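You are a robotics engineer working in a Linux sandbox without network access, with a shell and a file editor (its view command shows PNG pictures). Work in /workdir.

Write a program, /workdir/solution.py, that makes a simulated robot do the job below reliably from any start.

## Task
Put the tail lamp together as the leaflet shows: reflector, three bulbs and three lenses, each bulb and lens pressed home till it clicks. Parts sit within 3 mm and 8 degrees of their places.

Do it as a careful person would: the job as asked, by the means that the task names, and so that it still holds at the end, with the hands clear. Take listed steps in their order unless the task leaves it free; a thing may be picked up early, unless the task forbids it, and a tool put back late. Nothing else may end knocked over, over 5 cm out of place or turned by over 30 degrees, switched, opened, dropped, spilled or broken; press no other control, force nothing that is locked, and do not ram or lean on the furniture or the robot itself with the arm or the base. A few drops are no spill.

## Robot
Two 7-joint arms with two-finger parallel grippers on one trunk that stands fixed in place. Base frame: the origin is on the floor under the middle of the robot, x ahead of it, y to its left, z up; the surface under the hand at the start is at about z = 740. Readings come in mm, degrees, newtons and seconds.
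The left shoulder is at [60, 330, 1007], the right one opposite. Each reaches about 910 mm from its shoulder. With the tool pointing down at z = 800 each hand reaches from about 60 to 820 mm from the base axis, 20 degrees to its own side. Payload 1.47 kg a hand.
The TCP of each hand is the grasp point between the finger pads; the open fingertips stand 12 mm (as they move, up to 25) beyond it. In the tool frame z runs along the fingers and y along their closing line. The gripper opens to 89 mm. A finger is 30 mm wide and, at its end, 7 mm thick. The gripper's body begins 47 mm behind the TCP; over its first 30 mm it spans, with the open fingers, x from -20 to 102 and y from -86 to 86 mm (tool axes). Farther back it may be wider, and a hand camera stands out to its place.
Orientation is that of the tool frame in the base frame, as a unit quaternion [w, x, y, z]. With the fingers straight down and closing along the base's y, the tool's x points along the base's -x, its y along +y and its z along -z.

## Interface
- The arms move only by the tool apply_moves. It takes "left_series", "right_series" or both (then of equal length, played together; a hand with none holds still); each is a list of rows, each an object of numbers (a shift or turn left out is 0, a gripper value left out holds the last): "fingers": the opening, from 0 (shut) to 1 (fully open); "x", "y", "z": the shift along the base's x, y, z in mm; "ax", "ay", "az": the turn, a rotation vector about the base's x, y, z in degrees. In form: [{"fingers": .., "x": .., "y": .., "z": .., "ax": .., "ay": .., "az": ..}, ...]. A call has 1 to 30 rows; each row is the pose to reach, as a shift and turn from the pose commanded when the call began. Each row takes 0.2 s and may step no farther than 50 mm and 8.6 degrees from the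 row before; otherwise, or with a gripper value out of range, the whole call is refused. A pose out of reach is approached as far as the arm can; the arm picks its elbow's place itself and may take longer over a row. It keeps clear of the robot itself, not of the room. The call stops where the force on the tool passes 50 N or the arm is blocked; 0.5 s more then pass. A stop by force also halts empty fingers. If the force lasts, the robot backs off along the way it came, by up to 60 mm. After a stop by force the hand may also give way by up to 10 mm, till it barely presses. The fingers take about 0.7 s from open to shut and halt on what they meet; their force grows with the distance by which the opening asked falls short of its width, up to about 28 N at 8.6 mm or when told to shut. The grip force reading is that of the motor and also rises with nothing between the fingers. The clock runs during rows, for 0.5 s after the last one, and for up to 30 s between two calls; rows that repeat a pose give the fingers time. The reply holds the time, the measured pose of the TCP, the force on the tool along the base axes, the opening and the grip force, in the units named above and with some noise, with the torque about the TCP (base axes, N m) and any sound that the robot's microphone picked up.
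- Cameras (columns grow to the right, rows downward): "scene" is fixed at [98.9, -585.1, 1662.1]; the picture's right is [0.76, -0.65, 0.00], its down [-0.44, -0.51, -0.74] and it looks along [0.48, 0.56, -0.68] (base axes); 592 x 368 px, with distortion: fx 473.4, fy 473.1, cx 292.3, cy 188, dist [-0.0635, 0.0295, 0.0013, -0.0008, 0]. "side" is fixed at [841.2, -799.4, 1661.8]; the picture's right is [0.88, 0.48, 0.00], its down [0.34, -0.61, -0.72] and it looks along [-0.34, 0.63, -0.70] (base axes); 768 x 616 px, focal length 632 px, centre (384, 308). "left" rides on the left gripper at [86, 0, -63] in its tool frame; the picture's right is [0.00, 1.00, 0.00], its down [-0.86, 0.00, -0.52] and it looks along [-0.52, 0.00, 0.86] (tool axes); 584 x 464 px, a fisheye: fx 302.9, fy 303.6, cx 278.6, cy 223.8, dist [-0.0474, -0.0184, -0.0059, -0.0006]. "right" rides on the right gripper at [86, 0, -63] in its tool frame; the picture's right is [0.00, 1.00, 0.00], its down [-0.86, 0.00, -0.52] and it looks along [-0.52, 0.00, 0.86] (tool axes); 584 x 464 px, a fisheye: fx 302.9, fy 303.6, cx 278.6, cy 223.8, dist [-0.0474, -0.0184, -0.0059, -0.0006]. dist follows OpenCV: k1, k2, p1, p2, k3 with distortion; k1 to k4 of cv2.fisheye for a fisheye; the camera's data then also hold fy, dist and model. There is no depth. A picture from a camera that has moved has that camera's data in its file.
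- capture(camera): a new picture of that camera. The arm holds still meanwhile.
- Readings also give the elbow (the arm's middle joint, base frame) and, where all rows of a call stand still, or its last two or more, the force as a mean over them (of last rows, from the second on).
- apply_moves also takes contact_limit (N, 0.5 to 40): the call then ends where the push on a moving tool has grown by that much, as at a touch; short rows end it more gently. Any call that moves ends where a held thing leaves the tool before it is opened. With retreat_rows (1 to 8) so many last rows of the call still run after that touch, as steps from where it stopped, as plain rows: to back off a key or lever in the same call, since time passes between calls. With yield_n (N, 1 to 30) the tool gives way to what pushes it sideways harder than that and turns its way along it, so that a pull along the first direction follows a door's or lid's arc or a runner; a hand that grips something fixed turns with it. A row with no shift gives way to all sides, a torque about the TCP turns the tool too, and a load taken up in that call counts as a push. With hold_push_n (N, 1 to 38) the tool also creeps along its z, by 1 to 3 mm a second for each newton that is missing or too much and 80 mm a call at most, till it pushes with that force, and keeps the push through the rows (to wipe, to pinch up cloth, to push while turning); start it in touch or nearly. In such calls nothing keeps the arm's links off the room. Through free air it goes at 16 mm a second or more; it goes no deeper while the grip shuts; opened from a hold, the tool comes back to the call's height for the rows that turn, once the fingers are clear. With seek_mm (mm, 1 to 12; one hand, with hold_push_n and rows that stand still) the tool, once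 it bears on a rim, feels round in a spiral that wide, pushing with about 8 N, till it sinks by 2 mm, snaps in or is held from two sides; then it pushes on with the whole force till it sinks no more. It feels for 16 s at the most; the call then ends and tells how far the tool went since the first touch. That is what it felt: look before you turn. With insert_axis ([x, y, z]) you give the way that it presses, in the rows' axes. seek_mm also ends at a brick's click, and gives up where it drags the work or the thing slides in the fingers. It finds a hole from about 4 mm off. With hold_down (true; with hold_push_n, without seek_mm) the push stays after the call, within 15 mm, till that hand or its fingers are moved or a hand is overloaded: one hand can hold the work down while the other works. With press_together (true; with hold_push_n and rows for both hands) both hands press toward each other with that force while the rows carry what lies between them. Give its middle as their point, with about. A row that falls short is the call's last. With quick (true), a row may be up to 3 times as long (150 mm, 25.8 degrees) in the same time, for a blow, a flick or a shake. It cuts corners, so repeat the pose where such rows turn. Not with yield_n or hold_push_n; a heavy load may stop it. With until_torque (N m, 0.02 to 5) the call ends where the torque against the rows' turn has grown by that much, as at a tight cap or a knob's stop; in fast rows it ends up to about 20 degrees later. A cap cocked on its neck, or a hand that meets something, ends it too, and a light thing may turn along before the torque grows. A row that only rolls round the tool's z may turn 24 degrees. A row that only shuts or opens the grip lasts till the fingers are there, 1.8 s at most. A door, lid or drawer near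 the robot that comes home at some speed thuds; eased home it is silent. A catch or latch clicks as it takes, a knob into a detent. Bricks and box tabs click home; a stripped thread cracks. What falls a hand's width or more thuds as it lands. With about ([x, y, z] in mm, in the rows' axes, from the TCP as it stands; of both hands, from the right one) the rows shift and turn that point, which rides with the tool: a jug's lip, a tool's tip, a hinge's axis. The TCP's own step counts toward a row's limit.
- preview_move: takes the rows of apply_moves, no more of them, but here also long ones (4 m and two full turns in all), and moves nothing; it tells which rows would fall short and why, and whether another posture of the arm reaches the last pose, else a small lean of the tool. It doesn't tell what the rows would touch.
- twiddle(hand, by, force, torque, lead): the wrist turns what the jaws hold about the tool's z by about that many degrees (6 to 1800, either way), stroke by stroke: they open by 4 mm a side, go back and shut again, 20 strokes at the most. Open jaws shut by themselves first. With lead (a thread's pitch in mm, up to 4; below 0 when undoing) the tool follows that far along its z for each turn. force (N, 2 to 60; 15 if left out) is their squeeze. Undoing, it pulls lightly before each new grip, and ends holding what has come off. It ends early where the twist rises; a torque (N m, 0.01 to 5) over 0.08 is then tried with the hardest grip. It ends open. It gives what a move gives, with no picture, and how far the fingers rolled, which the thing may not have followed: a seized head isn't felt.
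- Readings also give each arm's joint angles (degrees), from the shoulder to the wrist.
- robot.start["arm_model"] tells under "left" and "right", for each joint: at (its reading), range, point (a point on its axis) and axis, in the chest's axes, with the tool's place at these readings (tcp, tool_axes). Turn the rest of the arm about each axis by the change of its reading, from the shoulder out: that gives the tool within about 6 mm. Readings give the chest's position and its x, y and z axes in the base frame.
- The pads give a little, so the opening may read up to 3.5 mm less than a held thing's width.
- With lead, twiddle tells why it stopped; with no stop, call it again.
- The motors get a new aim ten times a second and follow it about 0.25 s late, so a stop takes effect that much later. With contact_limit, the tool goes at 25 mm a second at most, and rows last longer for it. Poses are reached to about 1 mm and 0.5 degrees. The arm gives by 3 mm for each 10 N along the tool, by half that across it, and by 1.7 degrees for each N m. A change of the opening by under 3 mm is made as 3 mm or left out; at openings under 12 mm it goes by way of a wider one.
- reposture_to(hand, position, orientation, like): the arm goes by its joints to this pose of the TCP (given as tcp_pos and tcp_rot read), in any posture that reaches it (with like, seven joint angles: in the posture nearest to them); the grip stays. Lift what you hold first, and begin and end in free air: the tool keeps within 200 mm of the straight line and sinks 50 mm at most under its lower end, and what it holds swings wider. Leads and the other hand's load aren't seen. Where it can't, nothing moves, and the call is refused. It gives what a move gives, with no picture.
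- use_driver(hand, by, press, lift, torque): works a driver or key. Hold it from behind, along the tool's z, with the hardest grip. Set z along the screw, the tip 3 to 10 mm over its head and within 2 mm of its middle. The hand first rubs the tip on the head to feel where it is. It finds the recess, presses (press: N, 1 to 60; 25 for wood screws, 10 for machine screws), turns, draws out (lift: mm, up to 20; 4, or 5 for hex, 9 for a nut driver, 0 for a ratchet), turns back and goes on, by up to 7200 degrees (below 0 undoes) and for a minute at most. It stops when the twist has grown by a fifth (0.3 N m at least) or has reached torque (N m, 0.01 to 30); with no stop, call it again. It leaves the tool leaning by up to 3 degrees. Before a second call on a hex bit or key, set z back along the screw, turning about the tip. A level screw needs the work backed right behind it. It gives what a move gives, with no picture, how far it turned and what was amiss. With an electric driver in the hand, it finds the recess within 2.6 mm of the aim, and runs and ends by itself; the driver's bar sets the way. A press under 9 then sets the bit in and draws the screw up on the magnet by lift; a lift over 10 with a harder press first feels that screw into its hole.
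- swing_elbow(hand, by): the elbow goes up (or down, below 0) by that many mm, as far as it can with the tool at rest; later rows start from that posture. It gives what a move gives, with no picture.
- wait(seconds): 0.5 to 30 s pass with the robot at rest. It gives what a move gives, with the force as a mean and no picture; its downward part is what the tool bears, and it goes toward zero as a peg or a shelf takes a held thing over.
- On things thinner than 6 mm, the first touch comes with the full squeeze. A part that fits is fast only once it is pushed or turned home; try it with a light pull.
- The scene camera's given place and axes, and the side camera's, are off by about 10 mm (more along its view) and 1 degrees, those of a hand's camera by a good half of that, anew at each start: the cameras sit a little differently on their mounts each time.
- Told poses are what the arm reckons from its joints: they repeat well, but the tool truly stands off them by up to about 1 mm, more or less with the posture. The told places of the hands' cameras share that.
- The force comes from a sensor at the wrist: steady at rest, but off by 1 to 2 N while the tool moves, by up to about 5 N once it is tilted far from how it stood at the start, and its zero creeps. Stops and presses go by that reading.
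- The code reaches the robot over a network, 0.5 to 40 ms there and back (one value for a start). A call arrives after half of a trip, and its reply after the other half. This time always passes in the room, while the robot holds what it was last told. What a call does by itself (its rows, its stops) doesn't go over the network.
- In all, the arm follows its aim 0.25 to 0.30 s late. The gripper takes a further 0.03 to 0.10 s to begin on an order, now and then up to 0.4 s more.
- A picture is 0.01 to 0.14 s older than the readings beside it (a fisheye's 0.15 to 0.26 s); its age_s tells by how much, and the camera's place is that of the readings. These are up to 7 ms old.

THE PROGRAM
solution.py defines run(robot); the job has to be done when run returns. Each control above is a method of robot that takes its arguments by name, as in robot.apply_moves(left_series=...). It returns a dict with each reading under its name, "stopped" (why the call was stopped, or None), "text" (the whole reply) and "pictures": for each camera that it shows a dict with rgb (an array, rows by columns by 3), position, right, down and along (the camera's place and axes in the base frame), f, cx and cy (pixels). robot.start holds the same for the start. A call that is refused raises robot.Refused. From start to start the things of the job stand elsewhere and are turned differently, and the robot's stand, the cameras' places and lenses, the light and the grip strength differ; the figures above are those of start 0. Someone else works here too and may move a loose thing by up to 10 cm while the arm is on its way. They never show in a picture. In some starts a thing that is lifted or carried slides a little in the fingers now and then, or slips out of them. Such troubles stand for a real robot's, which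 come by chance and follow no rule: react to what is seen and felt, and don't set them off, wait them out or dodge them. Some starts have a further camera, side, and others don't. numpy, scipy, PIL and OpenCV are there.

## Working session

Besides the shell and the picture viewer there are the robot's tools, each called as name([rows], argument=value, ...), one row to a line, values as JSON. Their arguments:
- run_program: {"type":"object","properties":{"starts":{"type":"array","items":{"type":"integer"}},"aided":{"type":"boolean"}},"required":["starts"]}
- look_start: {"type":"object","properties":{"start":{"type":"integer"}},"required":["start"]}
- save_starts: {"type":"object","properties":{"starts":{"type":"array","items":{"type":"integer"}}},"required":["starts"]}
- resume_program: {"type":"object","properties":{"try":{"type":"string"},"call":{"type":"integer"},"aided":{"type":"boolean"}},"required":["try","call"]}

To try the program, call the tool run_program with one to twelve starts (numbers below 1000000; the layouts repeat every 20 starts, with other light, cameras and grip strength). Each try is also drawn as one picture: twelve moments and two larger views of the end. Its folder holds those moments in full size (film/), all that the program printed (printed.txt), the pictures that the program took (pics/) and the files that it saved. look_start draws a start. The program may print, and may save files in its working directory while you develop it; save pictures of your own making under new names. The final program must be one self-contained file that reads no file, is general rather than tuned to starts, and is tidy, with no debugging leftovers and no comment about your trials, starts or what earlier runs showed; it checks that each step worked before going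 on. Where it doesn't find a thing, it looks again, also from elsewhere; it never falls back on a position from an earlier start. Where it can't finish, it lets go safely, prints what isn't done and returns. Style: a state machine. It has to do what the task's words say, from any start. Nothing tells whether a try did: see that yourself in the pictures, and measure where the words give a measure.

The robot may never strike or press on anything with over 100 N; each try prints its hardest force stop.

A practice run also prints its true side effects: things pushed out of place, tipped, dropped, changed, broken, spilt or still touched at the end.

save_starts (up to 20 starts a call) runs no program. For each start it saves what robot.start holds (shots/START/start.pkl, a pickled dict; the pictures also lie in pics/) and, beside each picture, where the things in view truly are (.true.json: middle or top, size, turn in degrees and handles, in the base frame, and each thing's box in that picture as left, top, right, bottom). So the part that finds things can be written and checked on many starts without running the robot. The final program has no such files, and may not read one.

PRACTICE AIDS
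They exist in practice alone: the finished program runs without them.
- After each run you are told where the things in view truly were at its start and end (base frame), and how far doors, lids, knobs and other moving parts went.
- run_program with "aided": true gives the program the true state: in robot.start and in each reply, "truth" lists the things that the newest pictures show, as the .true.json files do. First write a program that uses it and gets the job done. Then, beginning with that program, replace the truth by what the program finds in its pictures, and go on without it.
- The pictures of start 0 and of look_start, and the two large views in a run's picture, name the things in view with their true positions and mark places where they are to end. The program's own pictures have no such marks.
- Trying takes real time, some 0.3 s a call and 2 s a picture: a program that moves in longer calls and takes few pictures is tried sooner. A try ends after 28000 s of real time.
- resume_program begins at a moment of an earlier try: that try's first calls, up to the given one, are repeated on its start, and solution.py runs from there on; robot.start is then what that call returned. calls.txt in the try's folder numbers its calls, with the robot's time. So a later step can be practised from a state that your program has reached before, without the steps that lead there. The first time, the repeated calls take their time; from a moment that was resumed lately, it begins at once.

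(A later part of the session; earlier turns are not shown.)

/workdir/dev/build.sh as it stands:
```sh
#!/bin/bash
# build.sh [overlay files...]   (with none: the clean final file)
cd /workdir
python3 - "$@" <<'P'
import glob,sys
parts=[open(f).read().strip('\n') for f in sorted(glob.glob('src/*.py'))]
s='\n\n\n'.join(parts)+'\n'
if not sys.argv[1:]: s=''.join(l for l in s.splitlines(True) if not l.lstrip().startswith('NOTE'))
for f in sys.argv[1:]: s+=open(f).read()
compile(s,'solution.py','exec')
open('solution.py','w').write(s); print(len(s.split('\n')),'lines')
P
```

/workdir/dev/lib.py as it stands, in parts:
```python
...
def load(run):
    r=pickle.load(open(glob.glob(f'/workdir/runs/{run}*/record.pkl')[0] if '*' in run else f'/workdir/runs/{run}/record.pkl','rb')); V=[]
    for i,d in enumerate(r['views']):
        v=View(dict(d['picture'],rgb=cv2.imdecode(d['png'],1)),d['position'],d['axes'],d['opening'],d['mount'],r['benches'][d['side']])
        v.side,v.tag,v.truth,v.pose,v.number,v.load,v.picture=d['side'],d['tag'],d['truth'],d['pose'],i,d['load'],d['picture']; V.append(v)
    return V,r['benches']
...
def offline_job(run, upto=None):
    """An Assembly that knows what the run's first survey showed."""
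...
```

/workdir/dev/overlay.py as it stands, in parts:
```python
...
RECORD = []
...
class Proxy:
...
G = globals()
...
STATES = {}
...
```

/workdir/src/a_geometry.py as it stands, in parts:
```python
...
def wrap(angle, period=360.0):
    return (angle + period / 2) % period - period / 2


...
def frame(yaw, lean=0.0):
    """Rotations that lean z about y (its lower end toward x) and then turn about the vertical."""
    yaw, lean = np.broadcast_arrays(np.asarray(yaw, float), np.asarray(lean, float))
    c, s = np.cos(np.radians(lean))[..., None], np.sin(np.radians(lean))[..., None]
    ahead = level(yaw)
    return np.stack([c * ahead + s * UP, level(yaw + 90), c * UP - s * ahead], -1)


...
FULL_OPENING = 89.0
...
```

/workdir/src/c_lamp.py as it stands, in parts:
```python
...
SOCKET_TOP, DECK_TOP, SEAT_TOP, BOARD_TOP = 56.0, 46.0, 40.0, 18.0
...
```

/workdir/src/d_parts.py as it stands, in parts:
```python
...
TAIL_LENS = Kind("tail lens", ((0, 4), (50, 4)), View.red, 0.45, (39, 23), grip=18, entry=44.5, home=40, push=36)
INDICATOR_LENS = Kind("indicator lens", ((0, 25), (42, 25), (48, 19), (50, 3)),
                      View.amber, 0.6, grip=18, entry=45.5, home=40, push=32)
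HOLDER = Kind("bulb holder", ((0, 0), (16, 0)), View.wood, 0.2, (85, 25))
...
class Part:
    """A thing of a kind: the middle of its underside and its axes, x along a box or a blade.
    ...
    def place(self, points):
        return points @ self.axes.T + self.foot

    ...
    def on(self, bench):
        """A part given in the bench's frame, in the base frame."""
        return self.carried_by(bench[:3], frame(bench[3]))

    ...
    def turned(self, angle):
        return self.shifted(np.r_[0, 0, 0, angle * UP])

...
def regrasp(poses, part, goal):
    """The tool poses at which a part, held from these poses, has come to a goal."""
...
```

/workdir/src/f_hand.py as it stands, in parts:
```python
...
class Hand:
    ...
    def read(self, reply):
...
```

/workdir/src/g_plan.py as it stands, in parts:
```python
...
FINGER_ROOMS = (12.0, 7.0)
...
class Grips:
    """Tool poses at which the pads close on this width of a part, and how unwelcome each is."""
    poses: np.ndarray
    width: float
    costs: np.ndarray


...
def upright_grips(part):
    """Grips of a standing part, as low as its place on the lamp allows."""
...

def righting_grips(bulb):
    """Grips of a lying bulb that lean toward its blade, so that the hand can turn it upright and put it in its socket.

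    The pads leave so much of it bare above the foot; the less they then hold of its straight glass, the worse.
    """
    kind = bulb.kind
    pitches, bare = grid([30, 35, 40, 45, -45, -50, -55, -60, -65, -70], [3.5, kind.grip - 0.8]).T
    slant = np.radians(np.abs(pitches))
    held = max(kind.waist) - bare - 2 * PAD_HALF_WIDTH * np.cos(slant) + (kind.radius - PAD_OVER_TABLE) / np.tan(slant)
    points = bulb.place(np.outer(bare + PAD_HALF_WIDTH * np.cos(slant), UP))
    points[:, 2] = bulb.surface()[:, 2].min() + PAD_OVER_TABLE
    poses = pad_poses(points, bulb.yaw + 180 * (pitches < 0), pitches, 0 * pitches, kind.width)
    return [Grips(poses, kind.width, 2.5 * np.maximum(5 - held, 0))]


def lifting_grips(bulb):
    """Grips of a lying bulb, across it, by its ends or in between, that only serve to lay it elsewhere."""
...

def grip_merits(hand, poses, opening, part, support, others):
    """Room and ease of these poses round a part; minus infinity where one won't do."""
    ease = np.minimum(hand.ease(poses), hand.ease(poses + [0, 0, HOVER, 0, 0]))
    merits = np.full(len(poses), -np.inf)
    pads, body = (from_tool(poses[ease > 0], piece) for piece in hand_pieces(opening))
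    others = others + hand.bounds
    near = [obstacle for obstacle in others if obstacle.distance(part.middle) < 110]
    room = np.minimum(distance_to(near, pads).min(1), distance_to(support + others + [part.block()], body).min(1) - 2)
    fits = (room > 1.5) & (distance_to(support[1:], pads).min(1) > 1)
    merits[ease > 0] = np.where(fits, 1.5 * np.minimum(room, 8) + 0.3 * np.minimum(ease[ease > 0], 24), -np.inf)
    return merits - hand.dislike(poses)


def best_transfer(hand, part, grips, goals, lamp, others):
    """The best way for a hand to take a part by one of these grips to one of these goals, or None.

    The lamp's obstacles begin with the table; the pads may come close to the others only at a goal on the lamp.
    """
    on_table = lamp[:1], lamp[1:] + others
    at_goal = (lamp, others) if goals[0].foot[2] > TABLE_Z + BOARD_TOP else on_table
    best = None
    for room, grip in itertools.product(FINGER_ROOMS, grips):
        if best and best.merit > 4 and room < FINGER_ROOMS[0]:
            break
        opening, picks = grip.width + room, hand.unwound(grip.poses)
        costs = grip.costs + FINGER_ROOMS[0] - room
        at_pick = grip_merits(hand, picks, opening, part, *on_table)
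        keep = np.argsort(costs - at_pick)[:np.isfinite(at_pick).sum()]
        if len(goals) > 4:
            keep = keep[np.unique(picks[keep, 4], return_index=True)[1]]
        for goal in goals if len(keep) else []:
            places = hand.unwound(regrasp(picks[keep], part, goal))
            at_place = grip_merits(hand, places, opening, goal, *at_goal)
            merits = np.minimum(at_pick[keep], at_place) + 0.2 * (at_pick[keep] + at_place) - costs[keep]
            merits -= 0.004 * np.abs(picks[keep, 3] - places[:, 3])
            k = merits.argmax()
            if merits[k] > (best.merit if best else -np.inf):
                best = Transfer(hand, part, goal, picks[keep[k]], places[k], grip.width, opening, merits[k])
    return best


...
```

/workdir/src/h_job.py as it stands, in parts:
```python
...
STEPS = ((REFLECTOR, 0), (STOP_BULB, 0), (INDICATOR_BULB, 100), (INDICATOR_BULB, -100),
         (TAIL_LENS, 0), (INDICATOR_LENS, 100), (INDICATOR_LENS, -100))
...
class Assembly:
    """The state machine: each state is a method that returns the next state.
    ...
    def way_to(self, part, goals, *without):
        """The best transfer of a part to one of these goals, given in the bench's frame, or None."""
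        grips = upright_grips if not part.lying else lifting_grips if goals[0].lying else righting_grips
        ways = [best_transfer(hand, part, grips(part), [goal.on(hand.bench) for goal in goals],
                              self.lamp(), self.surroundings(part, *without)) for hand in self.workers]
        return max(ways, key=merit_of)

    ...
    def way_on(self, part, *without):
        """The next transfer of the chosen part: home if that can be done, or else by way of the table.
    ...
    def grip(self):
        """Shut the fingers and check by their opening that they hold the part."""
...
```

run_program(starts=[178,179,180,181,182,183,184,185,186,187,188,189], aided=false)

```text
start 178: the program ran to its end; ended at 546 s after 430 calls; force stops 0; side effects: none; picture: runs/053_start178/film.png
truly, at the start (base frame, mm): reflector bowl middle [735.0, 278.0, 748.0], turned 23.0 degrees; stop lamp bulb middle [798.0, -89.0, 758.0], turned -139.0 degrees; tail lamp lens middle [636.0, 268.0, 765.0], turned 27.0 degrees; indicator bulb middle [639.0, -235.0, 755.0], turned -124.0 degrees; indicator bulb middle [544.0, -236.0, 755.0], turned -111.0 degrees; indicator lens middle [734.0, -145.0, 765.0], turned -176.0 degrees; indicator lens middle [583.0, 67.0, 765.0], turned 76.0 degrees; bright drive sprocket middle [720.0, -515.0, 757.0], turned -90.0 degrees; sprocket board middle [720.0, -515.0, 747.0], turned -90.0 degrees; distance tube middle [660.0, -855.0, 762.0], turned -90.0 degrees
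truly, at the end (base frame, mm): reflector bowl middle [691.0, 50.0, 794.0], turned 23.0 degrees; stop lamp bulb middle [690.0, 50.0, 806.0], turned -90.0 degrees; tail lamp lens middle [690.0, 50.0, 805.0], turned 90.0 degrees; indicator bulb middle [690.0, -50.0, 803.0], turned -93.0 degrees; indicator bulb middle [690.0, 150.0, 803.0], turned -92.0 degrees; indicator lens middle [690.0, -50.0, 805.0], turned -176.0 degrees; indicator lens middle [690.0, 150.0, 805.0], turned 92.0 degrees; bright drive sprocket middle [720.0, -515.0, 757.0], turned -90.0 degrees; sprocket board middle [720.0, -515.0, 747.0], turned -90.0 degrees; bulb holder middle [585.0, -120.0, 748.0], turned -90.0 degrees; door middle [51.0, 572.0, 999.0], turned to 0.0 degrees (shut 0.0, open 100.0)
truly, parts that move: door turns from 0 (shut) to 100 (open) degrees: 0 at the start, 0 to 0 on the way, 0 at the end
The reflector lies on its seat.
The stop bulb has clicked home.
The indicator bulb has clicked home.
The indicator bulb has clicked home.
The tail lens has clicked home.
The indicator lens has clicked home.
The indicator lens has clicked home.

start 179: the program ran to its end; ended at 535 s after 406 calls; force stops 0; side effects: none; picture: runs/053_start179/film.png
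truly, at the start (base frame, mm): reflector bowl middle [726.0, 327.0, 748.0], turned 33.0 degrees; stop lamp bulb middle [526.0, -104.0, 758.0], turned -20.0 degrees; tail lamp lens middle [591.0, 194.0, 765.0], turned -129.0 degrees; indicator bulb middle [798.0, 31.0, 755.0], turned -57.0 degrees; indicator bulb middle [568.0, -244.0, 755.0], turned 82.0 degrees; indicator lens middle [566.0, 66.0, 765.0], turned -54.0 degrees; indicator lens middle [716.0, -165.0, 765.0], turned -168.0 degrees; bulb holder middle [585.0, -120.0, 748.0], turned -90.0 degrees
truly, at the end (base frame, mm): reflector bowl middle [690.0, 49.0, 794.0], turned 32.0 degrees; stop lamp bulb middle [690.0, 50.0, 806.0], turned -91.0 degrees; tail lamp lens middle [690.0, 50.0, 805.0], turned -90.0 degrees; indicator bulb middle [690.0, -50.0, 803.0], turned 91.0 degrees; indicator lens middle [690.0, 150.0, 805.0], turned -40.0 degrees; indicator lens middle [690.0, -50.0, 805.0], turned -138.0 degrees; bright drive sprocket middle [720.0, -515.0, 757.0], turned -90.0 degrees; sprocket board middle [720.0, -515.0, 747.0], turned -90.0 degrees; bulb holder middle [585.0, -120.0, 748.0], turned -90.0 degrees; door middle [51.0, 572.0, 999.0], turned to 0.0 degrees (shut 0.0, open 100.0)
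truly, parts that move: door turns from 0 (shut) to 100 (open) degrees: 0 at the start, 0 to 0 on the way, 0 at the end
The reflector lies on its seat.
The stop bulb has clicked home.
The indicator bulb has clicked home.
The indicator bulb has clicked home.
The tail lens has clicked home.
The indicator lens has clicked home.
The indicator lens has clicked home.

start 180: the program ran to its end; ended at 2141 s after 1245 calls; force stops 0; side effects: none; picture: runs/053_start180/film.png
truly, at the start (base frame, mm): reflector bowl middle [594.0, 38.0, 748.0], turned -175.0 degrees; stop lamp bulb middle [656.0, -214.0, 758.0], turned 91.0 degrees; tail lamp lens middle [686.0, 278.0, 765.0], turned 72.0 degrees; indicator bulb middle [548.0, 71.0, 755.0], turned 94.0 degrees; indicator bulb middle [701.0, -158.0, 755.0], turned 4.0 degrees; indicator lens middle [771.0, -104.0, 765.0], turned 17.0 degrees; indicator lens middle [780.0, -236.0, 765.0], turned 130.0 degrees
truly, at the end (base frame, mm): reflector bowl middle [690.0, 50.0, 794.0], turned -173.0 degrees; stop lamp bulb middle [690.0, 50.0, 806.0], turned 88.0 degrees; tail lamp lens middle [786.0, 275.0, 765.0], turned 77.0 degrees; indicator bulb middle [690.0, 150.0, 803.0], turned 89.0 degrees; indicator bulb middle [690.0, -50.0, 803.0], turned 89.0 degrees; indicator lens middle [771.0, -104.0, 765.0], turned 17.0 degrees; indicator lens middle [780.0, -236.0, 765.0], turned 130.0 degrees; bright drive sprocket middle [720.0, -515.0, 757.0], turned -90.0 degrees; sprocket board middle [720.0, -515.0, 747.0], turned -90.0 degrees; bulb holder middle [585.0, -120.0, 748.0], turned -90.0 degrees; door middle [51.0, 572.0, 999.0], turned to 0.0 degrees (shut 0.0, open 100.0)
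truly, parts that move: door turns from 0 (shut) to 100 (open) degrees: 0 at the start, 0 to 0 on the way, 0 at the end
The reflector lies on its seat.
The stop bulb has clicked home.
The indicator bulb has clicked home.
The indicator bulb has clicked home.
reach: the tail lens is no longer where it was
decide: no hand can bring the tail lens to its place
decide: no hand can bring the tail lens to its place
decide: no hand can bring the tail lens to its place
decide: no hand can bring the tail lens to its place
decide: no hand can bring the tail lens to its place
decide: no hand can bring the tail lens to its place
decide: no hand can bring the tail lens to its place
decide: no hand can bring the tail lens to its place
decide: no hand can bring the tail lens to its place
decide: no hand can bring the tail lens to its place
decide: no hand can bring the tail lens to its place
decide: no hand can bring the tail lens to its place
decide: no hand can bring the tail lens to its place
decide: no hand can bring the tail lens to its place
decide: no hand can bring the tail lens to its place
decide: no hand can bring the tail lens to its place
decide: no hand can bring the tail lens to its place
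decide: no hand can bring the tail lens to its place
decide: no hand can bring the tail lens to its place
decide: no hand can bring the tail lens to its place
decide: no hand can bring the tail lens to its place
decide: no hand can bring the tail lens to its place
decide: no hand can bring the tail lens to its place
decide: no hand can bring the tail lens to its place
decide: no hand can bring the tail lens to its place
decide: no hand can bring the tail lens to its place
decide: no hand can bring the tail lens to its place
decide: no hand can bring the tail lens to its place
decide: no hand can bring the tail lens to its place
decide: no hand can bring the tail lens to its place
Not done: the tail lens isn't fitted.
Not done: the indicator lens isn't fitted.
Not done: the indicator lens isn't fitted.

start 181: the program ran to its end; ended at 600 s after 445 calls; force stops 0; side effects: none; picture: runs/053_start181/film.png
truly, at the start (base frame, mm): reflector bowl middle [587.0, 57.0, 748.0], turned -99.0 degrees; stop lamp bulb middle [675.0, -155.0, 758.0], turned 92.0 degrees; tail lamp lens middle [611.0, 248.0, 765.0], turned 153.0 degrees; indicator bulb middle [769.0, 42.0, 755.0], turned -30.0 degrees; indicator bulb middle [745.0, -148.0, 755.0], turned 140.0 degrees; indicator lens middle [686.0, -218.0, 765.0], turned -108.0 degrees; indicator lens middle [567.0, 141.0, 765.0], turned -65.0 degrees; bulb holder middle [585.0, -120.0, 748.0], turned -90.0 degrees
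truly, at the end (base frame, mm): stop lamp bulb middle [690.0, 50.0, 806.0], turned 89.0 degrees; tail lamp lens middle [690.0, 50.0, 805.0], turned 90.0 degrees; indicator bulb middle [690.0, -50.0, 803.0], turned 90.0 degrees; indicator lens middle [690.0, -50.0, 805.0], turned -33.0 degrees; indicator lens middle [690.0, 150.0, 805.0], turned -65.0 degrees; bright drive sprocket middle [720.0, -515.0, 757.0], turned -90.0 degrees; sprocket board middle [720.0, -515.0, 747.0], turned -90.0 degrees; bulb holder middle [585.0, -120.0, 748.0], turned -90.0 degrees; door middle [51.0, 572.0, 999.0], turned to 0.0 degrees (shut 0.0, open 100.0)
truly, parts that move: door turns from 0 (shut) to 100 (open) degrees: 0 at the start, 0 to 0 on the way, 0 at the end
The reflector lies on its seat.
The stop bulb has clicked home.
The indicator bulb has clicked home.
The indicator bulb has clicked home.
reach: the tail lens is no longer where it was
The tail lens has clicked home.
The indicator lens has clicked home.
The indicator lens has clicked home.

start 182: the program ran to its end; ended at 584 s after 433 calls; force stops 0; side effects: none; picture: runs/053_start182/film.png
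truly, at the start (base frame, mm): reflector bowl middle [711.0, 257.0, 748.0], turned 87.0 degrees; stop lamp bulb middle [773.0, -60.0, 758.0], turned 178.0 degrees; tail lamp lens middle [636.0, 359.0, 765.0], turned -69.0 degrees; indicator bulb middle [640.0, -138.0, 755.0], turned -159.0 degrees; indicator bulb middle [538.0, -145.0, 755.0], turned -156.0 degrees; indicator lens middle [752.0, -177.0, 765.0], turned -48.0 degrees; indicator lens middle [568.0, 133.0, 765.0], turned -126.0 degrees; door middle [51.0, 572.0, 999.0], turned to 0.0 degrees (shut 0.0, open 100.0)
truly, at the end (base frame, mm): reflector bowl middle [690.0, 49.0, 794.0], turned 87.0 degrees; stop lamp bulb middle [690.0, 50.0, 806.0], turned -90.0 degrees; tail lamp lens middle [690.0, 50.0, 805.0], turned -90.0 degrees; indicator bulb middle [690.0, -50.0, 803.0], turned -92.0 degrees; indicator bulb middle [690.0, 150.0, 803.0], turned -93.0 degrees; indicator lens middle [690.0, -50.0, 805.0], turned -48.0 degrees; indicator lens middle [690.0, 150.0, 805.0], turned -126.0 degrees; bright drive sprocket middle [720.0, -515.0, 757.0], turned -90.0 degrees; sprocket board middle [720.0, -515.0, 747.0], turned -90.0 degrees; bulb holder middle [585.0, -120.0, 748.0], turned -90.0 degrees; door middle [51.0, 572.0, 999.0], turned to 0.0 degrees (shut 0.0, open 100.0)
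truly, parts that move: door turns from 0 (shut) to 100 (open) degrees: 0 at the start, 0 to 0 on the way, 0 at the end
The reflector lies on its seat.
The stop bulb has clicked home.
The indicator bulb has clicked home.
The indicator bulb has clicked home.
The tail lens has clicked home.
The indicator lens has clicked home.
The indicator lens has clicked home.

start 183: the program ran to its end; ended at 481 s after 373 calls; force stops 0; side effects: none; picture: runs/053_start183/film.png
truly, at the start (base frame, mm): reflector bowl middle [339.0, 554.0, 748.0], turned -17.0 degrees; stop lamp bulb middle [435.0, 427.0, 758.0], turned 50.0 degrees; tail lamp lens middle [248.0, 710.0, 765.0], turned -28.0 degrees; indicator bulb middle [662.0, 453.0, 755.0], turned 82.0 degrees; indicator bulb middle [406.0, 394.0, 755.0], turned 152.0 degrees; indicator lens middle [815.0, 434.0, 765.0], turned 133.0 degrees; indicator lens middle [671.0, 305.0, 765.0], turned -84.0 degrees; lamp leaflet middle [654.0, 707.0, 873.0], turned -37.0 degrees; bulb holder middle [569.0, 258.0, 748.0], turned -45.0 degrees
truly, at the end (base frame, mm): reflector bowl middle [523.0, 453.0, 794.0], turned -17.0 degrees; stop lamp bulb middle [523.0, 453.0, 806.0], turned 135.0 degrees; tail lamp lens middle [523.0, 453.0, 805.0], turned -45.0 degrees; indicator bulb middle [594.0, 382.0, 803.0], turned 133.0 degrees; indicator bulb middle [452.0, 523.0, 803.0], turned 137.0 degrees; indicator lens middle [452.0, 523.0, 805.0], turned 103.0 degrees; indicator lens middle [594.0, 382.0, 805.0], turned -84.0 degrees; lamp leaflet middle [654.0, 707.0, 873.0], turned -37.0 degrees; bulb holder middle [569.0, 258.0, 748.0], turned -45.0 degrees
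The reflector lies on its seat.
The stop bulb has clicked home.
The indicator bulb has clicked home.
The indicator bulb has clicked home.
The tail lens has clicked home.
The indicator lens has clicked home.
The indicator lens has clicked home.

start 184: the program ran to its end; ended at 541 s after 397 calls; force stops 0; side effects: none; picture: runs/053_start184/film.png
truly, at the start (base frame, mm): reflector bowl middle [734.0, 260.0, 748.0], turned 88.0 degrees; stop lamp bulb middle [611.0, -21.0, 758.0], turned -151.0 degrees; tail lamp lens middle [585.0, 141.0, 765.0], turned -106.0 degrees; indicator bulb middle [541.0, 28.0, 755.0], turned 117.0 degrees; indicator bulb middle [533.0, -100.0, 755.0], turned 177.0 degrees; indicator lens middle [693.0, -208.0, 765.0], turned 126.0 degrees; indicator lens middle [662.0, -312.0, 765.0], turned 144.0 degrees; bulb holder middle [585.0, -170.0, 748.0], turned -90.0 degrees
truly, at the end (base frame, mm): reflector bowl middle [691.0, -1.0, 794.0], turned 58.0 degrees; stop lamp bulb middle [690.0, 0.0, 806.0], turned -91.0 degrees; tail lamp lens middle [690.0, 0.0, 805.0], turned -90.0 degrees; indicator bulb middle [690.0, 100.0, 803.0], turned 93.0 degrees; indicator bulb middle [690.0, -100.0, 803.0], turned 93.0 degrees; indicator lens middle [690.0, -100.0, 805.0], turned 126.0 degrees; indicator lens middle [690.0, 100.0, 805.0], turned -110.0 degrees; bulb holder middle [585.0, -170.0, 748.0], turned -90.0 degrees; bright drive sprocket middle [720.0, -565.0, 757.0], turned -90.0 degrees; sprocket board middle [720.0, -565.0, 747.0], turned -90.0 degrees; door middle [51.0, 522.0, 999.0], turned to 0.0 degrees (shut 0.0, open 100.0)
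truly, parts that move: door turns from 0 (shut) to 100 (open) degrees: 0 at the start, 0 to 0 on the way, 0 at the end
The reflector lies on its seat.
The stop bulb has clicked home.
The indicator bulb has clicked home.
The indicator bulb has clicked home.
The tail lens has clicked home.
The indicator lens has clicked home.
The indicator lens has clicked home.

start 185: the program ran to its end; ended at 604 s after 435 calls; force stops 0; side effects: none; picture: runs/053_start185/film.png
truly, at the start (base frame, mm): reflector bowl middle [693.0, 270.0, 748.0], turned 151.0 degrees; stop lamp bulb middle [600.0, 8.0, 758.0], turned -51.0 degrees; tail lamp lens middle [606.0, 280.0, 765.0], turned 88.0 degrees; indicator bulb middle [797.0, -89.0, 755.0], turned -155.0 degrees; indicator bulb middle [740.0, -216.0, 755.0], turned 178.0 degrees; indicator lens middle [608.0, 64.0, 765.0], turned -86.0 degrees; indicator lens middle [679.0, -194.0, 765.0], turned -163.0 degrees; distance tube middle [660.0, -855.0, 762.0], turned -90.0 degrees; bright drive sprocket middle [720.0, -515.0, 757.0], turned -90.0 degrees; sprocket board middle [720.0, -515.0, 747.0], turned -90.0 degrees
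truly, at the end (base frame, mm): reflector bowl middle [691.0, 50.0, 794.0], turned 150.0 degrees; stop lamp bulb middle [690.0, 50.0, 806.0], turned -90.0 degrees; tail lamp lens middle [690.0, 50.0, 805.0], turned 90.0 degrees; indicator bulb middle [690.0, 150.0, 803.0], turned -89.0 degrees; indicator bulb middle [690.0, -50.0, 803.0], turned 92.0 degrees; indicator lens middle [690.0, 150.0, 805.0], turned -92.0 degrees; indicator lens middle [690.0, -50.0, 805.0], turned -163.0 degrees; bright drive sprocket middle [720.0, -515.0, 757.0], turned -90.0 degrees; sprocket board middle [720.0, -515.0, 747.0], turned -90.0 degrees; bulb holder middle [585.0, -120.0, 748.0], turned -90.0 degrees; door middle [51.0, 572.0, 999.0], turned to 0.0 degrees (shut 0.0, open 100.0)
truly, parts that move: door turns from 0 (shut) to 100 (open) degrees: 0 at the start, 0 to 0 on the way, 0 at the end
The reflector lies on its seat.
inspect: the indicator lens is no longer where it was
The stop bulb has clicked home.
The indicator bulb has clicked home.
The indicator bulb has clicked home.
The tail lens has clicked home.
The indicator lens has clicked home.
The indicator lens has clicked home.

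start 186: the program ran to its end; ended at 555 s after 404 calls; force stops 0; side effects: none; picture: runs/053_start186/film.png
truly, at the start (base frame, mm): reflector bowl middle [592.0, 115.0, 748.0], turned -53.0 degrees; stop lamp bulb middle [660.0, -197.0, 758.0], turned 62.0 degrees; tail lamp lens middle [707.0, 308.0, 765.0], turned 59.0 degrees; indicator bulb middle [548.0, -16.0, 755.0], turned -109.0 degrees; indicator bulb middle [659.0, -153.0, 755.0], turned 20.0 degrees; indicator lens middle [730.0, -168.0, 765.0], turned 10.0 degrees; indicator lens middle [767.0, -45.0, 765.0], turned -28.0 degrees
truly, at the end (base frame, mm): reflector bowl middle [690.0, 49.0, 794.0], turned -53.0 degrees; stop lamp bulb middle [690.0, 50.0, 806.0], turned 91.0 degrees; tail lamp lens middle [690.0, 50.0, 805.0], turned 90.0 degrees; indicator bulb middle [690.0, 150.0, 803.0], turned -91.0 degrees; indicator bulb middle [690.0, -50.0, 803.0], turned 89.0 degrees; indicator lens middle [690.0, -50.0, 805.0], turned 10.0 degrees; indicator lens middle [690.0, 150.0, 805.0], turned 2.0 degrees; bright drive sprocket middle [720.0, -515.0, 757.0], turned -90.0 degrees; sprocket board middle [720.0, -515.0, 747.0], turned -90.0 degrees; bulb holder middle [585.0, -120.0, 748.0], turned -90.0 degrees; door middle [51.0, 572.0, 999.0], turned to 0.0 degrees (shut 0.0, open 100.0)
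truly, parts that move: door turns from 0 (shut) to 100 (open) degrees: 0 at the start, 0 to 0 on the way, 0 at the end
The reflector lies on its seat.
The stop bulb has clicked home.
The indicator bulb has clicked home.
The indicator bulb has clicked home.
The tail lens has clicked home.
The indicator lens has clicked home.
The indicator lens has clicked home.

start 187: the program ran to its end; ended at 540 s after 401 calls; force stops 0; side effects: none; picture: runs/053_start187/film.png
truly, at the start (base frame, mm): reflector bowl middle [710.0, 292.0, 748.0], turned 18.0 degrees; stop lamp bulb middle [600.0, -285.0, 758.0], turned 5.0 degrees; tail lamp lens middle [607.0, 276.0, 765.0], turned -134.0 degrees; indicator bulb middle [586.0, -54.0, 755.0], turned -150.0 degrees; indicator bulb middle [633.0, -69.0, 755.0], turned -138.0 degrees; indicator lens middle [841.0, -272.0, 765.0], turned 44.0 degrees; indicator lens middle [607.0, 14.0, 765.0], turned 61.0 degrees; bulb holder middle [585.0, -170.0, 748.0], turned -90.0 degrees
truly, at the end (base frame, mm): reflector bowl middle [690.0, 1.0, 794.0], turned 4.0 degrees; stop lamp bulb middle [690.0, 0.0, 806.0], turned 91.0 degrees; tail lamp lens middle [690.0, 0.0, 805.0], turned -90.0 degrees; indicator bulb middle [690.0, 100.0, 803.0], turned -90.0 degrees; indicator bulb middle [690.0, -100.0, 803.0], turned 88.0 degrees; indicator lens middle [690.0, -100.0, 805.0], turned 103.0 degrees; indicator lens middle [690.0, 100.0, 805.0], turned 61.0 degrees; bulb holder middle [585.0, -170.0, 748.0], turned -90.0 degrees; bright drive sprocket middle [720.0, -565.0, 757.0], turned -90.0 degrees; sprocket board middle [720.0, -565.0, 747.0], turned -90.0 degrees; door middle [51.0, 522.0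, 999.0], turned to 0.0 degrees (shut 0.0, open 100.0)
truly, parts that move: door turns from 0 (shut) to 100 (open) degrees: 0 at the start, 0 to 0 on the way, 0 at the end
The reflector lies on its seat.
The stop bulb has clicked home.
The indicator bulb has clicked home.
The indicator bulb has clicked home.
The tail lens has clicked home.
The indicator lens has clicked home.
The indicator lens has clicked home.

start 188: the program ran to its end; ended at 556 s after 410 calls; force stops 0; side effects: none; picture: runs/053_start188/film.png
truly, at the start (base frame, mm): reflector bowl middle [771.0, 274.0, 748.0], turned 161.0 degrees; stop lamp bulb middle [594.0, 65.0, 758.0], turned 132.0 degrees; tail lamp lens middle [664.0, 276.0, 765.0], turned 135.0 degrees; indicator bulb middle [764.0, -91.0, 755.0], turned -124.0 degrees; indicator bulb middle [750.0, -239.0, 755.0], turned 3.0 degrees; indicator lens middle [602.0, -263.0, 765.0], turned -15.0 degrees; indicator lens middle [721.0, -176.0, 765.0], turned 8.0 degrees; bulb holder middle [585.0, -120.0, 748.0], turned -90.0 degrees
truly, at the end (base frame, mm): reflector bowl middle [691.0, 50.0, 794.0], turned 161.0 degrees; stop lamp bulb middle [690.0, 50.0, 806.0], turned 89.0 degrees; tail lamp lens middle [690.0, 50.0, 805.0], turned 90.0 degrees; indicator bulb middle [690.0, 150.0, 803.0], turned -92.0 degrees; indicator bulb middle [690.0, -50.0, 803.0], turned 89.0 degrees; indicator lens middle [690.0, 150.0, 805.0], turned -30.0 degrees; indicator lens middle [690.0, -50.0, 805.0], turned 8.0 degrees; bright drive sprocket middle [720.0, -515.0, 757.0], turned -90.0 degrees; sprocket board middle [720.0, -515.0, 747.0], turned -90.0 degrees; bulb holder middle [585.0, -120.0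, 748.0], turned -90.0 degrees; door middle [51.0, 572.0, 999.0], turned to 0.0 degrees (shut 0.0, open 100.0)
truly, parts that move: door turns from 0 (shut) to 100 (open) degrees: 0 at the start, 0 to 0 on the way, 0 at the end
The reflector lies on its seat.
The stop bulb has clicked home.
The indicator bulb has clicked home.
The indicator bulb has clicked home.
The tail lens has clicked home.
The indicator lens has clicked home.
The indicator lens has clicked home.

start 189: the program ran to its end; ended at 521 s after 397 calls; force stops 0; side effects: none; picture: runs/053_start189/film.png
truly, at the start (base frame, mm): reflector bowl middle [752.0, 344.0, 748.0], turned 158.0 degrees; stop lamp bulb middle [581.0, 325.0, 758.0], turned 171.0 degrees; tail lamp lens middle [609.0, 423.0, 765.0], turned 31.0 degrees; indicator bulb middle [567.0, 91.0, 755.0], turned 33.0 degrees; indicator bulb middle [653.0, -117.0, 755.0], turned -144.0 degrees; indicator lens middle [774.0, 226.0, 765.0], turned 149.0 degrees; indicator lens middle [584.0, 195.0, 765.0], turned -84.0 degrees; bulb holder middle [585.0, -70.0, 748.0], turned -90.0 degrees
truly, at the end (base frame, mm): reflector bowl middle [691.0, 100.0, 794.0], turned 158.0 degrees; stop lamp bulb middle [690.0, 100.0, 806.0], turned 89.0 degrees; tail lamp lens middle [690.0, 100.0, 805.0], turned 90.0 degrees; indicator bulb middle [690.0, 200.0, 803.0], turned 88.0 degrees; indicator bulb middle [690.0, 0.0, 803.0], turned -91.0 degrees; indicator lens middle [690.0, 0.0, 805.0], turned 149.0 degrees; indicator lens middle [690.0, 200.0, 805.0], turned -85.0 degrees; bright drive sprocket middle [720.0, -465.0, 757.0], turned -90.0 degrees; sprocket board middle [720.0, -465.0, 747.0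], turned -90.0 degrees; bulb holder middle [585.0, -70.0, 748.0], turned -90.0 degrees; door middle [51.0, 622.0, 999.0], turned to 0.0 degrees (shut 0.0, open 100.0)
truly, parts that move: door turns from 0 (shut) to 100 (open) degrees: 0 at the start, 0 to 0 on the way, 0 at the end
The reflector lies on its seat.
The stop bulb has clicked home.
The indicator bulb has clicked home.
The indicator bulb has clicked home.
The tail lens has clicked home.
The indicator lens has clicked home.
The indicator lens has clicked home.
```

```bash
cd /workdir; ls runs/053_start180 runs/053_start180/film; ls runs/053_start180/pics | wc -l; python3 - <<'E'
import pickle
L=pickle.load(open('/workdir/dev/layouts.pkl','rb'))
for t in L[0]: print(t['name'],t['centre'],t.get('yaw'),t.get('size'))
E
ls -d runs/*_start0 runs/*_start[2-8]0 runs/*_start1[0246]0 2>/dev/null | tr '\n' ' '
```

```text
runs/053_start180:
calls.txt
film
film.png
pics
printed.txt
solution.py

runs/053_start180/film:
00_0s.png
01_53s.png
02_128s.png
03_204s.png
04_314s.png
05_484s.png
06_745s.png
07_920s.png
08_1136s.png
09_1397s.png
10_1815s.png
11_2141s.png
676
reflector bowl [594.0, 38.0, 748.0] -175.0 [44.0, 44.0, 16.0]
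stop lamp bulb [656.0, -214.0, 758.0] 91.0 [20.0, 20.0, 37.0]
tail lamp lens [686.0, 278.0, 765.0] 72.0 [86.0, 54.0, 50.0]
indicator bulb [548.0, 71.0, 755.0] 94.0 [15.0, 15.0, 31.0]
indicator bulb [701.0, -158.0, 755.0] 4.0 [15.0, 15.0, 31.0]
indicator lens [771.0, -104.0, 765.0] 17.0 [50.0, 50.0, 50.0]
indicator lens [780.0, -236.0, 765.0] 130.0 [50.0, 50.0, 50.0]
bulb holder [585.0, -120.0, 748.0] -90.0 [170.0, 50.0, 16.0]
runs/002_start0 runs/003_start0 runs/004_start0 runs/005_start0 runs/006_start0 runs/007_start0 runs/008_start0 runs/009_start0 runs/010_start0 runs/012_start0 runs/020_start0 runs/022_start0 runs/023_start0 runs/026_start40 runs/027_start50 runs/027_start60 runs/028_start100 runs/032_start120 runs/034_start140 runs/035_start0 runs/042_start160 
```

View /workdir/runs/053_start180/film.png

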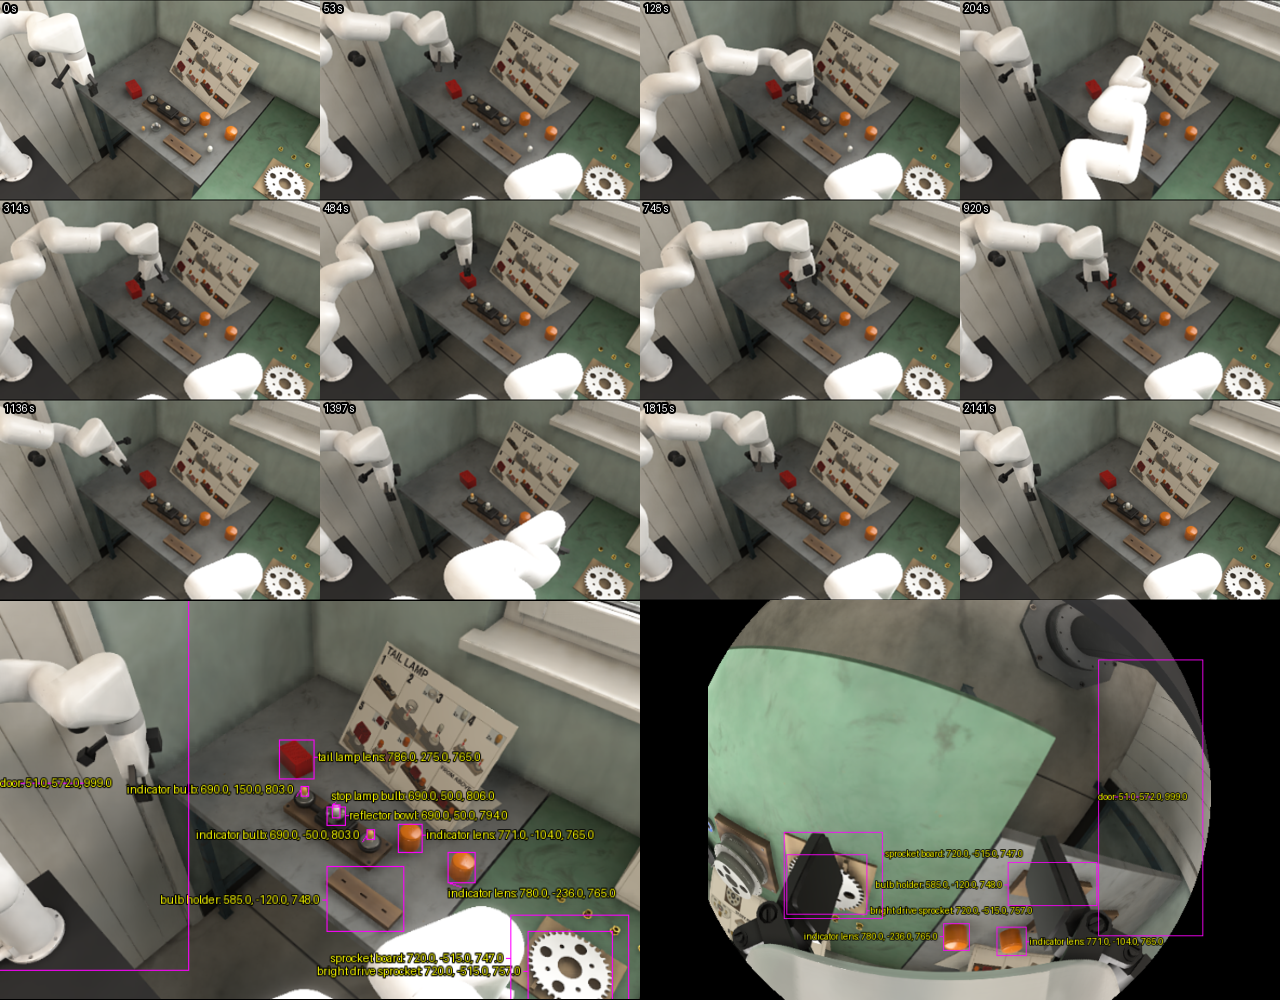

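```bash
cd /workdir; python3 - <<'E'
p='src/g_plan.py'; s=open(p).read()
def rep(old,new):
    global s
    assert s.count(old)==1,old
    s=s.replace(old,new)
rep('''    """Tool poses at which the pads close on this width of a part, and how unwelcome each is."""
    poses: np.ndarray
    width: float
    costs: np.ndarray
''','''    """Tool poses at which the pads close on this width of a part, how unwelcome each is, and how they turn the part."""
    poses: np.ndarray
    width: float
    costs: np.ndarray
    turn: float = 0.0
''')
rep('''def righting_grips(bulb):''','''def askew_grips(box):
    """Grips that are turned off a box's sides, so that the hand can lean out to one that stands too far away."""
    return [Grips(grips.poses, FULL_OPENING - FINGER_ROOMS[0], grips.costs + 20, turn)
            for turn in (20, -20) for grips in upright_grips(box.turned(turn))]


def righting_grips(bulb):''')
rep('''def grip_merits(hand''','''def grips_for(part, goal):
    """The grips that suit a part and a goal in the bench's frame."""
    if part.lying:
        return lifting_grips(part) if goal.lying else righting_grips(part)
    return upright_grips(part) + (askew_grips(part) if part.kind.boxy and goal.foot[2] < BOARD_TOP else [])


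def grip_merits(hand''')
rep("regrasp(picks[keep], part, goal))","regrasp(picks[keep], part.turned(grip.turn), goal))")
open(p,'w').write(s)
p='src/h_job.py'; s=open(p).read()
rep('''        grips = upright_grips if not part.lying else lifting_grips if goals[0].lying else righting_grips
        ways = [best_transfer(hand, part, grips(part), [goal.on(hand.bench) for goal in goals],
''','''        ways = [best_transfer(hand, part, grips_for(part, goals[0]), [goal.on(hand.bench) for goal in goals],
''')
open(p,'w').write(s)
E
cat > dev/t49.py <<'E'
exec(open('/workdir/dev/lib.py').read())
j,V=offline_job('032_start120')
lens=next(p for p in j.parts if p.kind is TAIL_LENS)
j.parts=[p for p in j.parts if p.kind in (TAIL_LENS,INDICATOR_LENS,HOLDER)]
j.fitted=[Part(k,np.array([0,y,k.home]),frame(90)).on(j.bench) for k,y in STEPS[:4]]; j.steps=list(STEPS[4:]); j.step=j.steps[0]; j.part=lens
for x,y,yaw in [(786,275,77),(786,275,88),(786,275,100),(800,300,88),(810,300,88),(810,300,65),(770,230,82),(800,380,92),(760,275,85)]:
    lens.foot=np.array([x,y,740.]); lens.axes=frame(yaw); t=time.time(); w=j.way_on(lens)
    print(x,y,yaw, w and (w.hand.side,w.pick.round(),w.place.round(),w.opening,round(w.merit,1),w.step is not None,w.goal.foot.round(),round(w.goal.yaw), round(wrap(w.pick[3]-yaw,180))), round(time.time()-t,1))
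E
python3 dev/t49.py; grep -n "" runs/053_start180/calls.txt | sed -n '1,3p;262,300p' | cut -c1-90
```

```text
786 275 77 ('left', array([785., 274., 784., 237., -25.]), array([659., 299., 784., 240., -25.]), 89.0, np.float64(1.9), False, array([660., 300., 740.]), 60, -20) 3.0
786 275 88 ('left', array([785., 278., 784., 108., -30.]), array([739., 303., 784., 120., -30.]), 89.0, np.float64(-0.7), False, array([740., 300., 740.]), -240, 20) 4.1
786 275 100 ('left', array([786., 276., 784., 100., -20.]), array([690.,  52., 824.,  90., -20.]), np.float64(66.0), np.float64(14.6), True, array([690.,  50., 780.]), -270, 0) 0.0
800 300 88 ('left', array([799., 303., 784., 108., -30.]), array([739., 303., 784., 120., -30.]), 89.0, np.float64(-6.3), False, array([740., 300., 740.]), -240, 20) 3.7
810 300 88 ('left', array([807., 309., 784., 108., -40.]), array([590., 289., 784.,  90., -40.]), 89.0, np.float64(-13.8), False, array([590., 280., 740.]), -270, 20) 2.5
810 300 65 ('left', array([809., 297., 784., 245., -30.]), array([690.,  53., 824.,  90., -30.]), np.float64(66.0), np.float64(5.5), True, array([690.,  50., 780.]), -90, 0) 0.0
770 230 82 ('left', array([769., 229., 784., 242., -25.]), array([659., 299., 784., 240., -25.]), 89.0, np.float64(1.6), False, array([660., 300., 740.]), 60, -20) 4.3
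800 380 92 ('left', array([799., 377., 784., 252., -30.]), array([659., 298., 784., 240., -30.]), 89.0, np.float64(-5.6), False, array([660., 300., 740.]), 60, -20) 2.8
760 275 85 ('left', array([760., 275., 780.,  85.,   0.]), array([690.,  50., 820.,  90.,  -0.]), np.float64(66.0), np.float64(21.4), True, array([690.,  50., 780.]), -270, 0) 0.0
1:1 1.3 s reposture_to
2:2 2.3 s wait
3:3 2.3 s capture
262:262 355.7 s wait
263:263 355.7 s capture
264:264 358.9 s apply_moves
265:265 365.0 s reposture_to
266:266 366.0 s wait
267:267 366.0 s capture
268:268 367.2 s apply_moves
269:269 368.3 s apply_moves
270:270 369.3 s apply_moves
271:271 370.3 s wait
272:272 370.3 s capture
273:273 372.5 s apply_moves
274:274 373.5 s wait
275:275 373.5 s capture
276:276 374.5 s apply_moves
277:277 376.3 s apply_moves
278:278 378.6 s reposture_to
279:279 379.7 s apply_moves
280:280 380.6 s apply_moves
281:281 381.7 s wait
282:282 381.7 s capture
283:283 382.7 s apply_moves
284:284 384.0 s apply_moves
285:285 385.7 s apply_moves
286:286 386.7 s apply_moves
287:287 387.6 s apply_moves
288:288 388.8 s apply_moves
289:289 390.6 s apply_moves
290:290 391.7 s apply_moves
291:291 392.9 s apply_moves
292:292 394.0 s apply_moves
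293:293 395.1 s apply_moves
294:294 396.3 s apply_moves
295:295 397.4 s apply_moves
296:296 398.6 s apply_moves
297:297 399.7 s apply_moves
298:298 400.8 s apply_moves
299:299 402.0 s apply_moves
300:300 403.3 s apply_moves
```

save_starts(starts=[180])

```text
shots/180: start.pkl, pics/000_scene.true.json, pics/000_right.true.json, pics/000_left.true.json, pics/000_side.true.json
```

```bash
cd /workdir; sed -n '318,400p' runs/053_start180/calls.txt | awk '{printf "%s:%s(%s) ", $1, substr($4,1,3), $2}'; cat > dev/fresh.py <<'E'


def run(robot):
    global PROXY
    PROXY = p = Proxy(robot); t = time.time(); job = None
    old = pickle.load(open('/workdir/shots/180/start.pkl', 'rb'))
    p.start = {**old, **robot.start, 'arm_model': old['arm_model'], 'pictures': old['pictures']}
    job = Assembly(p); job.steps = list(STEPS[4:])
    _survey = Assembly.survey
    def survey(self):
        if not self.fitted: self.fitted = [Part(k, np.array([0, y, k.home]), frame(90)).on(self.bench) for k, y in STEPS[:4]]
        return _survey(self)
    Assembly.survey = survey
    _choose = Assembly.choose
    def choose(self): return None if len(self.steps) < 3 or self.setbacks > 4 else _choose(self)
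    Assembly.choose = choose
    try: job.run()
    finally:
        pickle.dump(dict(views=RECORD, benches={h.side: h.bench for h in job.hands}, states=STATES,
                         start={k: v for k, v in p.start.items() if k != 'pictures'}), open('record.pkl', 'wb'))
        print('calls', p.n, 'views', len(RECORD), 'real', round(time.time() - t))
E
dev/build.sh dev/overlay.py dev/fresh.py
```

```text
318:cap(425.8) 319:rep(429.1) 320:wai(430.1) 321:cap(430.1) 322:rep(434.3) 323:wai(435.4) 324:cap(435.4) 325:rep(440.9) 326:wai(441.9) 327:cap(441.9) 328:rep(444.8) 329:wai(445.8) 330:cap(445.8) 331:rep(449.6) 332:wai(450.7) 333:cap(450.7) 334:rep(452.9) 335:rep(459.0) 336:wai(460.0) 337:cap(460.1) 338:rep(463.4) 339:wai(464.4) 340:cap(464.4) 341:rep(468.5) 342:wai(469.5) 343:cap(469.5) 344:app(473.4) 345:app(474.1) 346:rep(475.9) 347:rep(482.8) 348:wai(483.8) 349:cap(483.8) 350:rep(488.2) 351:wai(489.2) 352:cap(489.2) 353:rep(491.6) 354:wai(492.6) 355:cap(492.6) 356:rep(495.3) 357:rep(502.0) 358:wai(503.0) 359:cap(503.0) 360:rep(505.8) 361:wai(506.8) 362:cap(506.8) 363:rep(510.6) 364:wai(511.6) 365:cap(511.6) 366:rep(517.4) 367:wai(518.5) 368:cap(518.5) 369:rep(522.4) 370:wai(523.4) 371:cap(523.4) 372:rep(526.3) 373:wai(527.3) 374:cap(527.3) 375:app(530.9) 376:app(531.6) 377:rep(534.3) 378:rep(539.6) 379:wai(540.6) 380:cap(540.6) 381:rep(543.8) 382:wai(544.8) 383:cap(544.8) 384:rep(550.2) 385:wai(551.2) 386:cap(551.2) 387:rep(553.1) 388:wai(554.1) 389:cap(554.2) 390:rep(560.0) 391:wai(561.0) 392:cap(561.1) 393:rep(565.0) 394:wai(566.0) 395:cap(566.0) 396:rep(568.4) 397:rep(573.9) 398:wai(574.9) 399:cap(574.9) 400:rep(579.0) 1866 lines
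```

resume_program(try="053_start180", call=345, aided=false)

```text
start 180: the program ran to its end; ended at 530 s after 30 calls; force stops 0; side effects: none; picture: runs/055_start180/film.png
truly, at the start (base frame, mm): reflector bowl middle [594.0, 38.0, 748.0], turned -175.0 degrees; stop lamp bulb middle [656.0, -214.0, 758.0], turned 91.0 degrees; tail lamp lens middle [686.0, 278.0, 765.0], turned 72.0 degrees; indicator bulb middle [548.0, 71.0, 755.0], turned 94.0 degrees; indicator bulb middle [701.0, -158.0, 755.0], turned 4.0 degrees; indicator lens middle [771.0, -104.0, 765.0], turned 17.0 degrees; indicator lens middle [780.0, -236.0, 765.0], turned 130.0 degrees
truly, at the end (base frame, mm): reflector bowl middle [690.0, 50.0, 794.0], turned -173.0 degrees; stop lamp bulb middle [690.0, 50.0, 806.0], turned 88.0 degrees; tail lamp lens middle [786.0, 275.0, 765.0], turned 77.0 degrees; indicator bulb middle [690.0, 150.0, 803.0], turned 89.0 degrees; indicator bulb middle [690.0, -50.0, 803.0], turned 89.0 degrees; indicator lens middle [771.0, -104.0, 765.0], turned 17.0 degrees; indicator lens middle [780.0, -236.0, 765.0], turned 130.0 degrees; bulb holder middle [585.0, -120.0, 748.0], turned -90.0 degrees; lamp leaflet middle [976.0, 22.0, 873.0], turned -103.0 degrees; flange nut middle [865.0, -435.0, 746.0], turned -90.0 degrees; bright drive sprocket middle [720.0, -515.0, 757.0], turned -90.0 degrees; sprocket board middle [720.0, -515.0, 747.0], turned -90.0 degrees; flange nut middle [865.0, -493.0, 746.0], turned -90.0 degrees
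truly, parts that move: door turns from 0 (shut) to 100 (open) degrees: 0 at the start, 0 to 0 on the way, 0 at the end
The lamp's base isn't found.
Not done: the tail lens isn't fitted.
Not done: the indicator lens isn't fitted.
Not done: the indicator lens isn't fitted.
calls 30 views 10 real 93
```

```bash
cd /workdir; python3 - <<'E'
p='dev/fresh.py'; s=open(p).read()
s=s.replace("    try: job.run()\n","""    job.bench = np.array([690., 50, 740, 0]); job.find_lamp = job.calibrate_hands
    _cal = calibrate
    G['calibrate'] = lambda *a: (lambda b, share: (print('calibrated', b, share), (b, max(share, .6)))[1])(*_cal(*a))
    try: job.run()
""")
open(p,'w').write(s)
E
dev/build.sh dev/overlay.py dev/fresh.py
```

```text
1869 lines
```

resume_program(try="053_start180", call=345, aided=false)

```text
start 180: the program ran to its end; ended at 1033 s after 442 calls; force stops 0; side effects: none; picture: runs/056_start180/film.png
truly, at the start (base frame, mm): reflector bowl middle [594.0, 38.0, 748.0], turned -175.0 degrees; stop lamp bulb middle [656.0, -214.0, 758.0], turned 91.0 degrees; tail lamp lens middle [686.0, 278.0, 765.0], turned 72.0 degrees; indicator bulb middle [548.0, 71.0, 755.0], turned 94.0 degrees; indicator bulb middle [701.0, -158.0, 755.0], turned 4.0 degrees; indicator lens middle [771.0, -104.0, 765.0], turned 17.0 degrees; indicator lens middle [780.0, -236.0, 765.0], turned 130.0 degrees
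truly, at the end (base frame, mm): reflector bowl middle [689.0, 49.0, 794.0], turned -170.0 degrees; stop lamp bulb middle [690.0, 50.0, 806.0], turned 88.0 degrees; tail lamp lens middle [660.0, 292.0, 765.0], turned 59.0 degrees; indicator bulb middle [690.0, 150.0, 803.0], turned 89.0 degrees; indicator bulb middle [690.0, -50.0, 803.0], turned 89.0 degrees; indicator lens middle [771.0, -104.0, 765.0], turned 17.0 degrees; indicator lens middle [780.0, -236.0, 765.0], turned 130.0 degrees; bulb holder middle [585.0, -120.0, 748.0], turned -90.0 degrees; bright drive sprocket middle [720.0, -515.0, 757.0], turned -90.0 degrees; sprocket board middle [720.0, -515.0, 747.0], turned -90.0 degrees; flange nut middle [865.0, -435.0, 746.0], turned -90.0 degrees; flange nut middle [865.0, -493.0, 746.0], turned -90.0 degrees; door middle [51.0, 572.0, 999.0], turned to 0.0 degrees (shut 0.0, open 100.0); flange nut middle [865.0, -551.0, 746.0], turned -90.0 degrees
truly, parts that move: door turns from 0 (shut) to 100 (open) degrees: 0 at the start, 0 to 0 on the way, 0 at the end
calibrated [690.1   49.53 740.29  -0.07] 0.246875
calibrated [689.2   47.91 745.18  -1.02] 0.16666666666666666
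seat: the tail lens doesn't go in
seat: the tail lens doesn't go in
seat: the tail lens doesn't go in
check: the tail lens hasn't stayed where it was put
Not done: the tail lens isn't fitted.
Not done: the indicator lens isn't fitted.
Not done: the indicator lens isn't fitted.
calls 442 views 47 real 893
```

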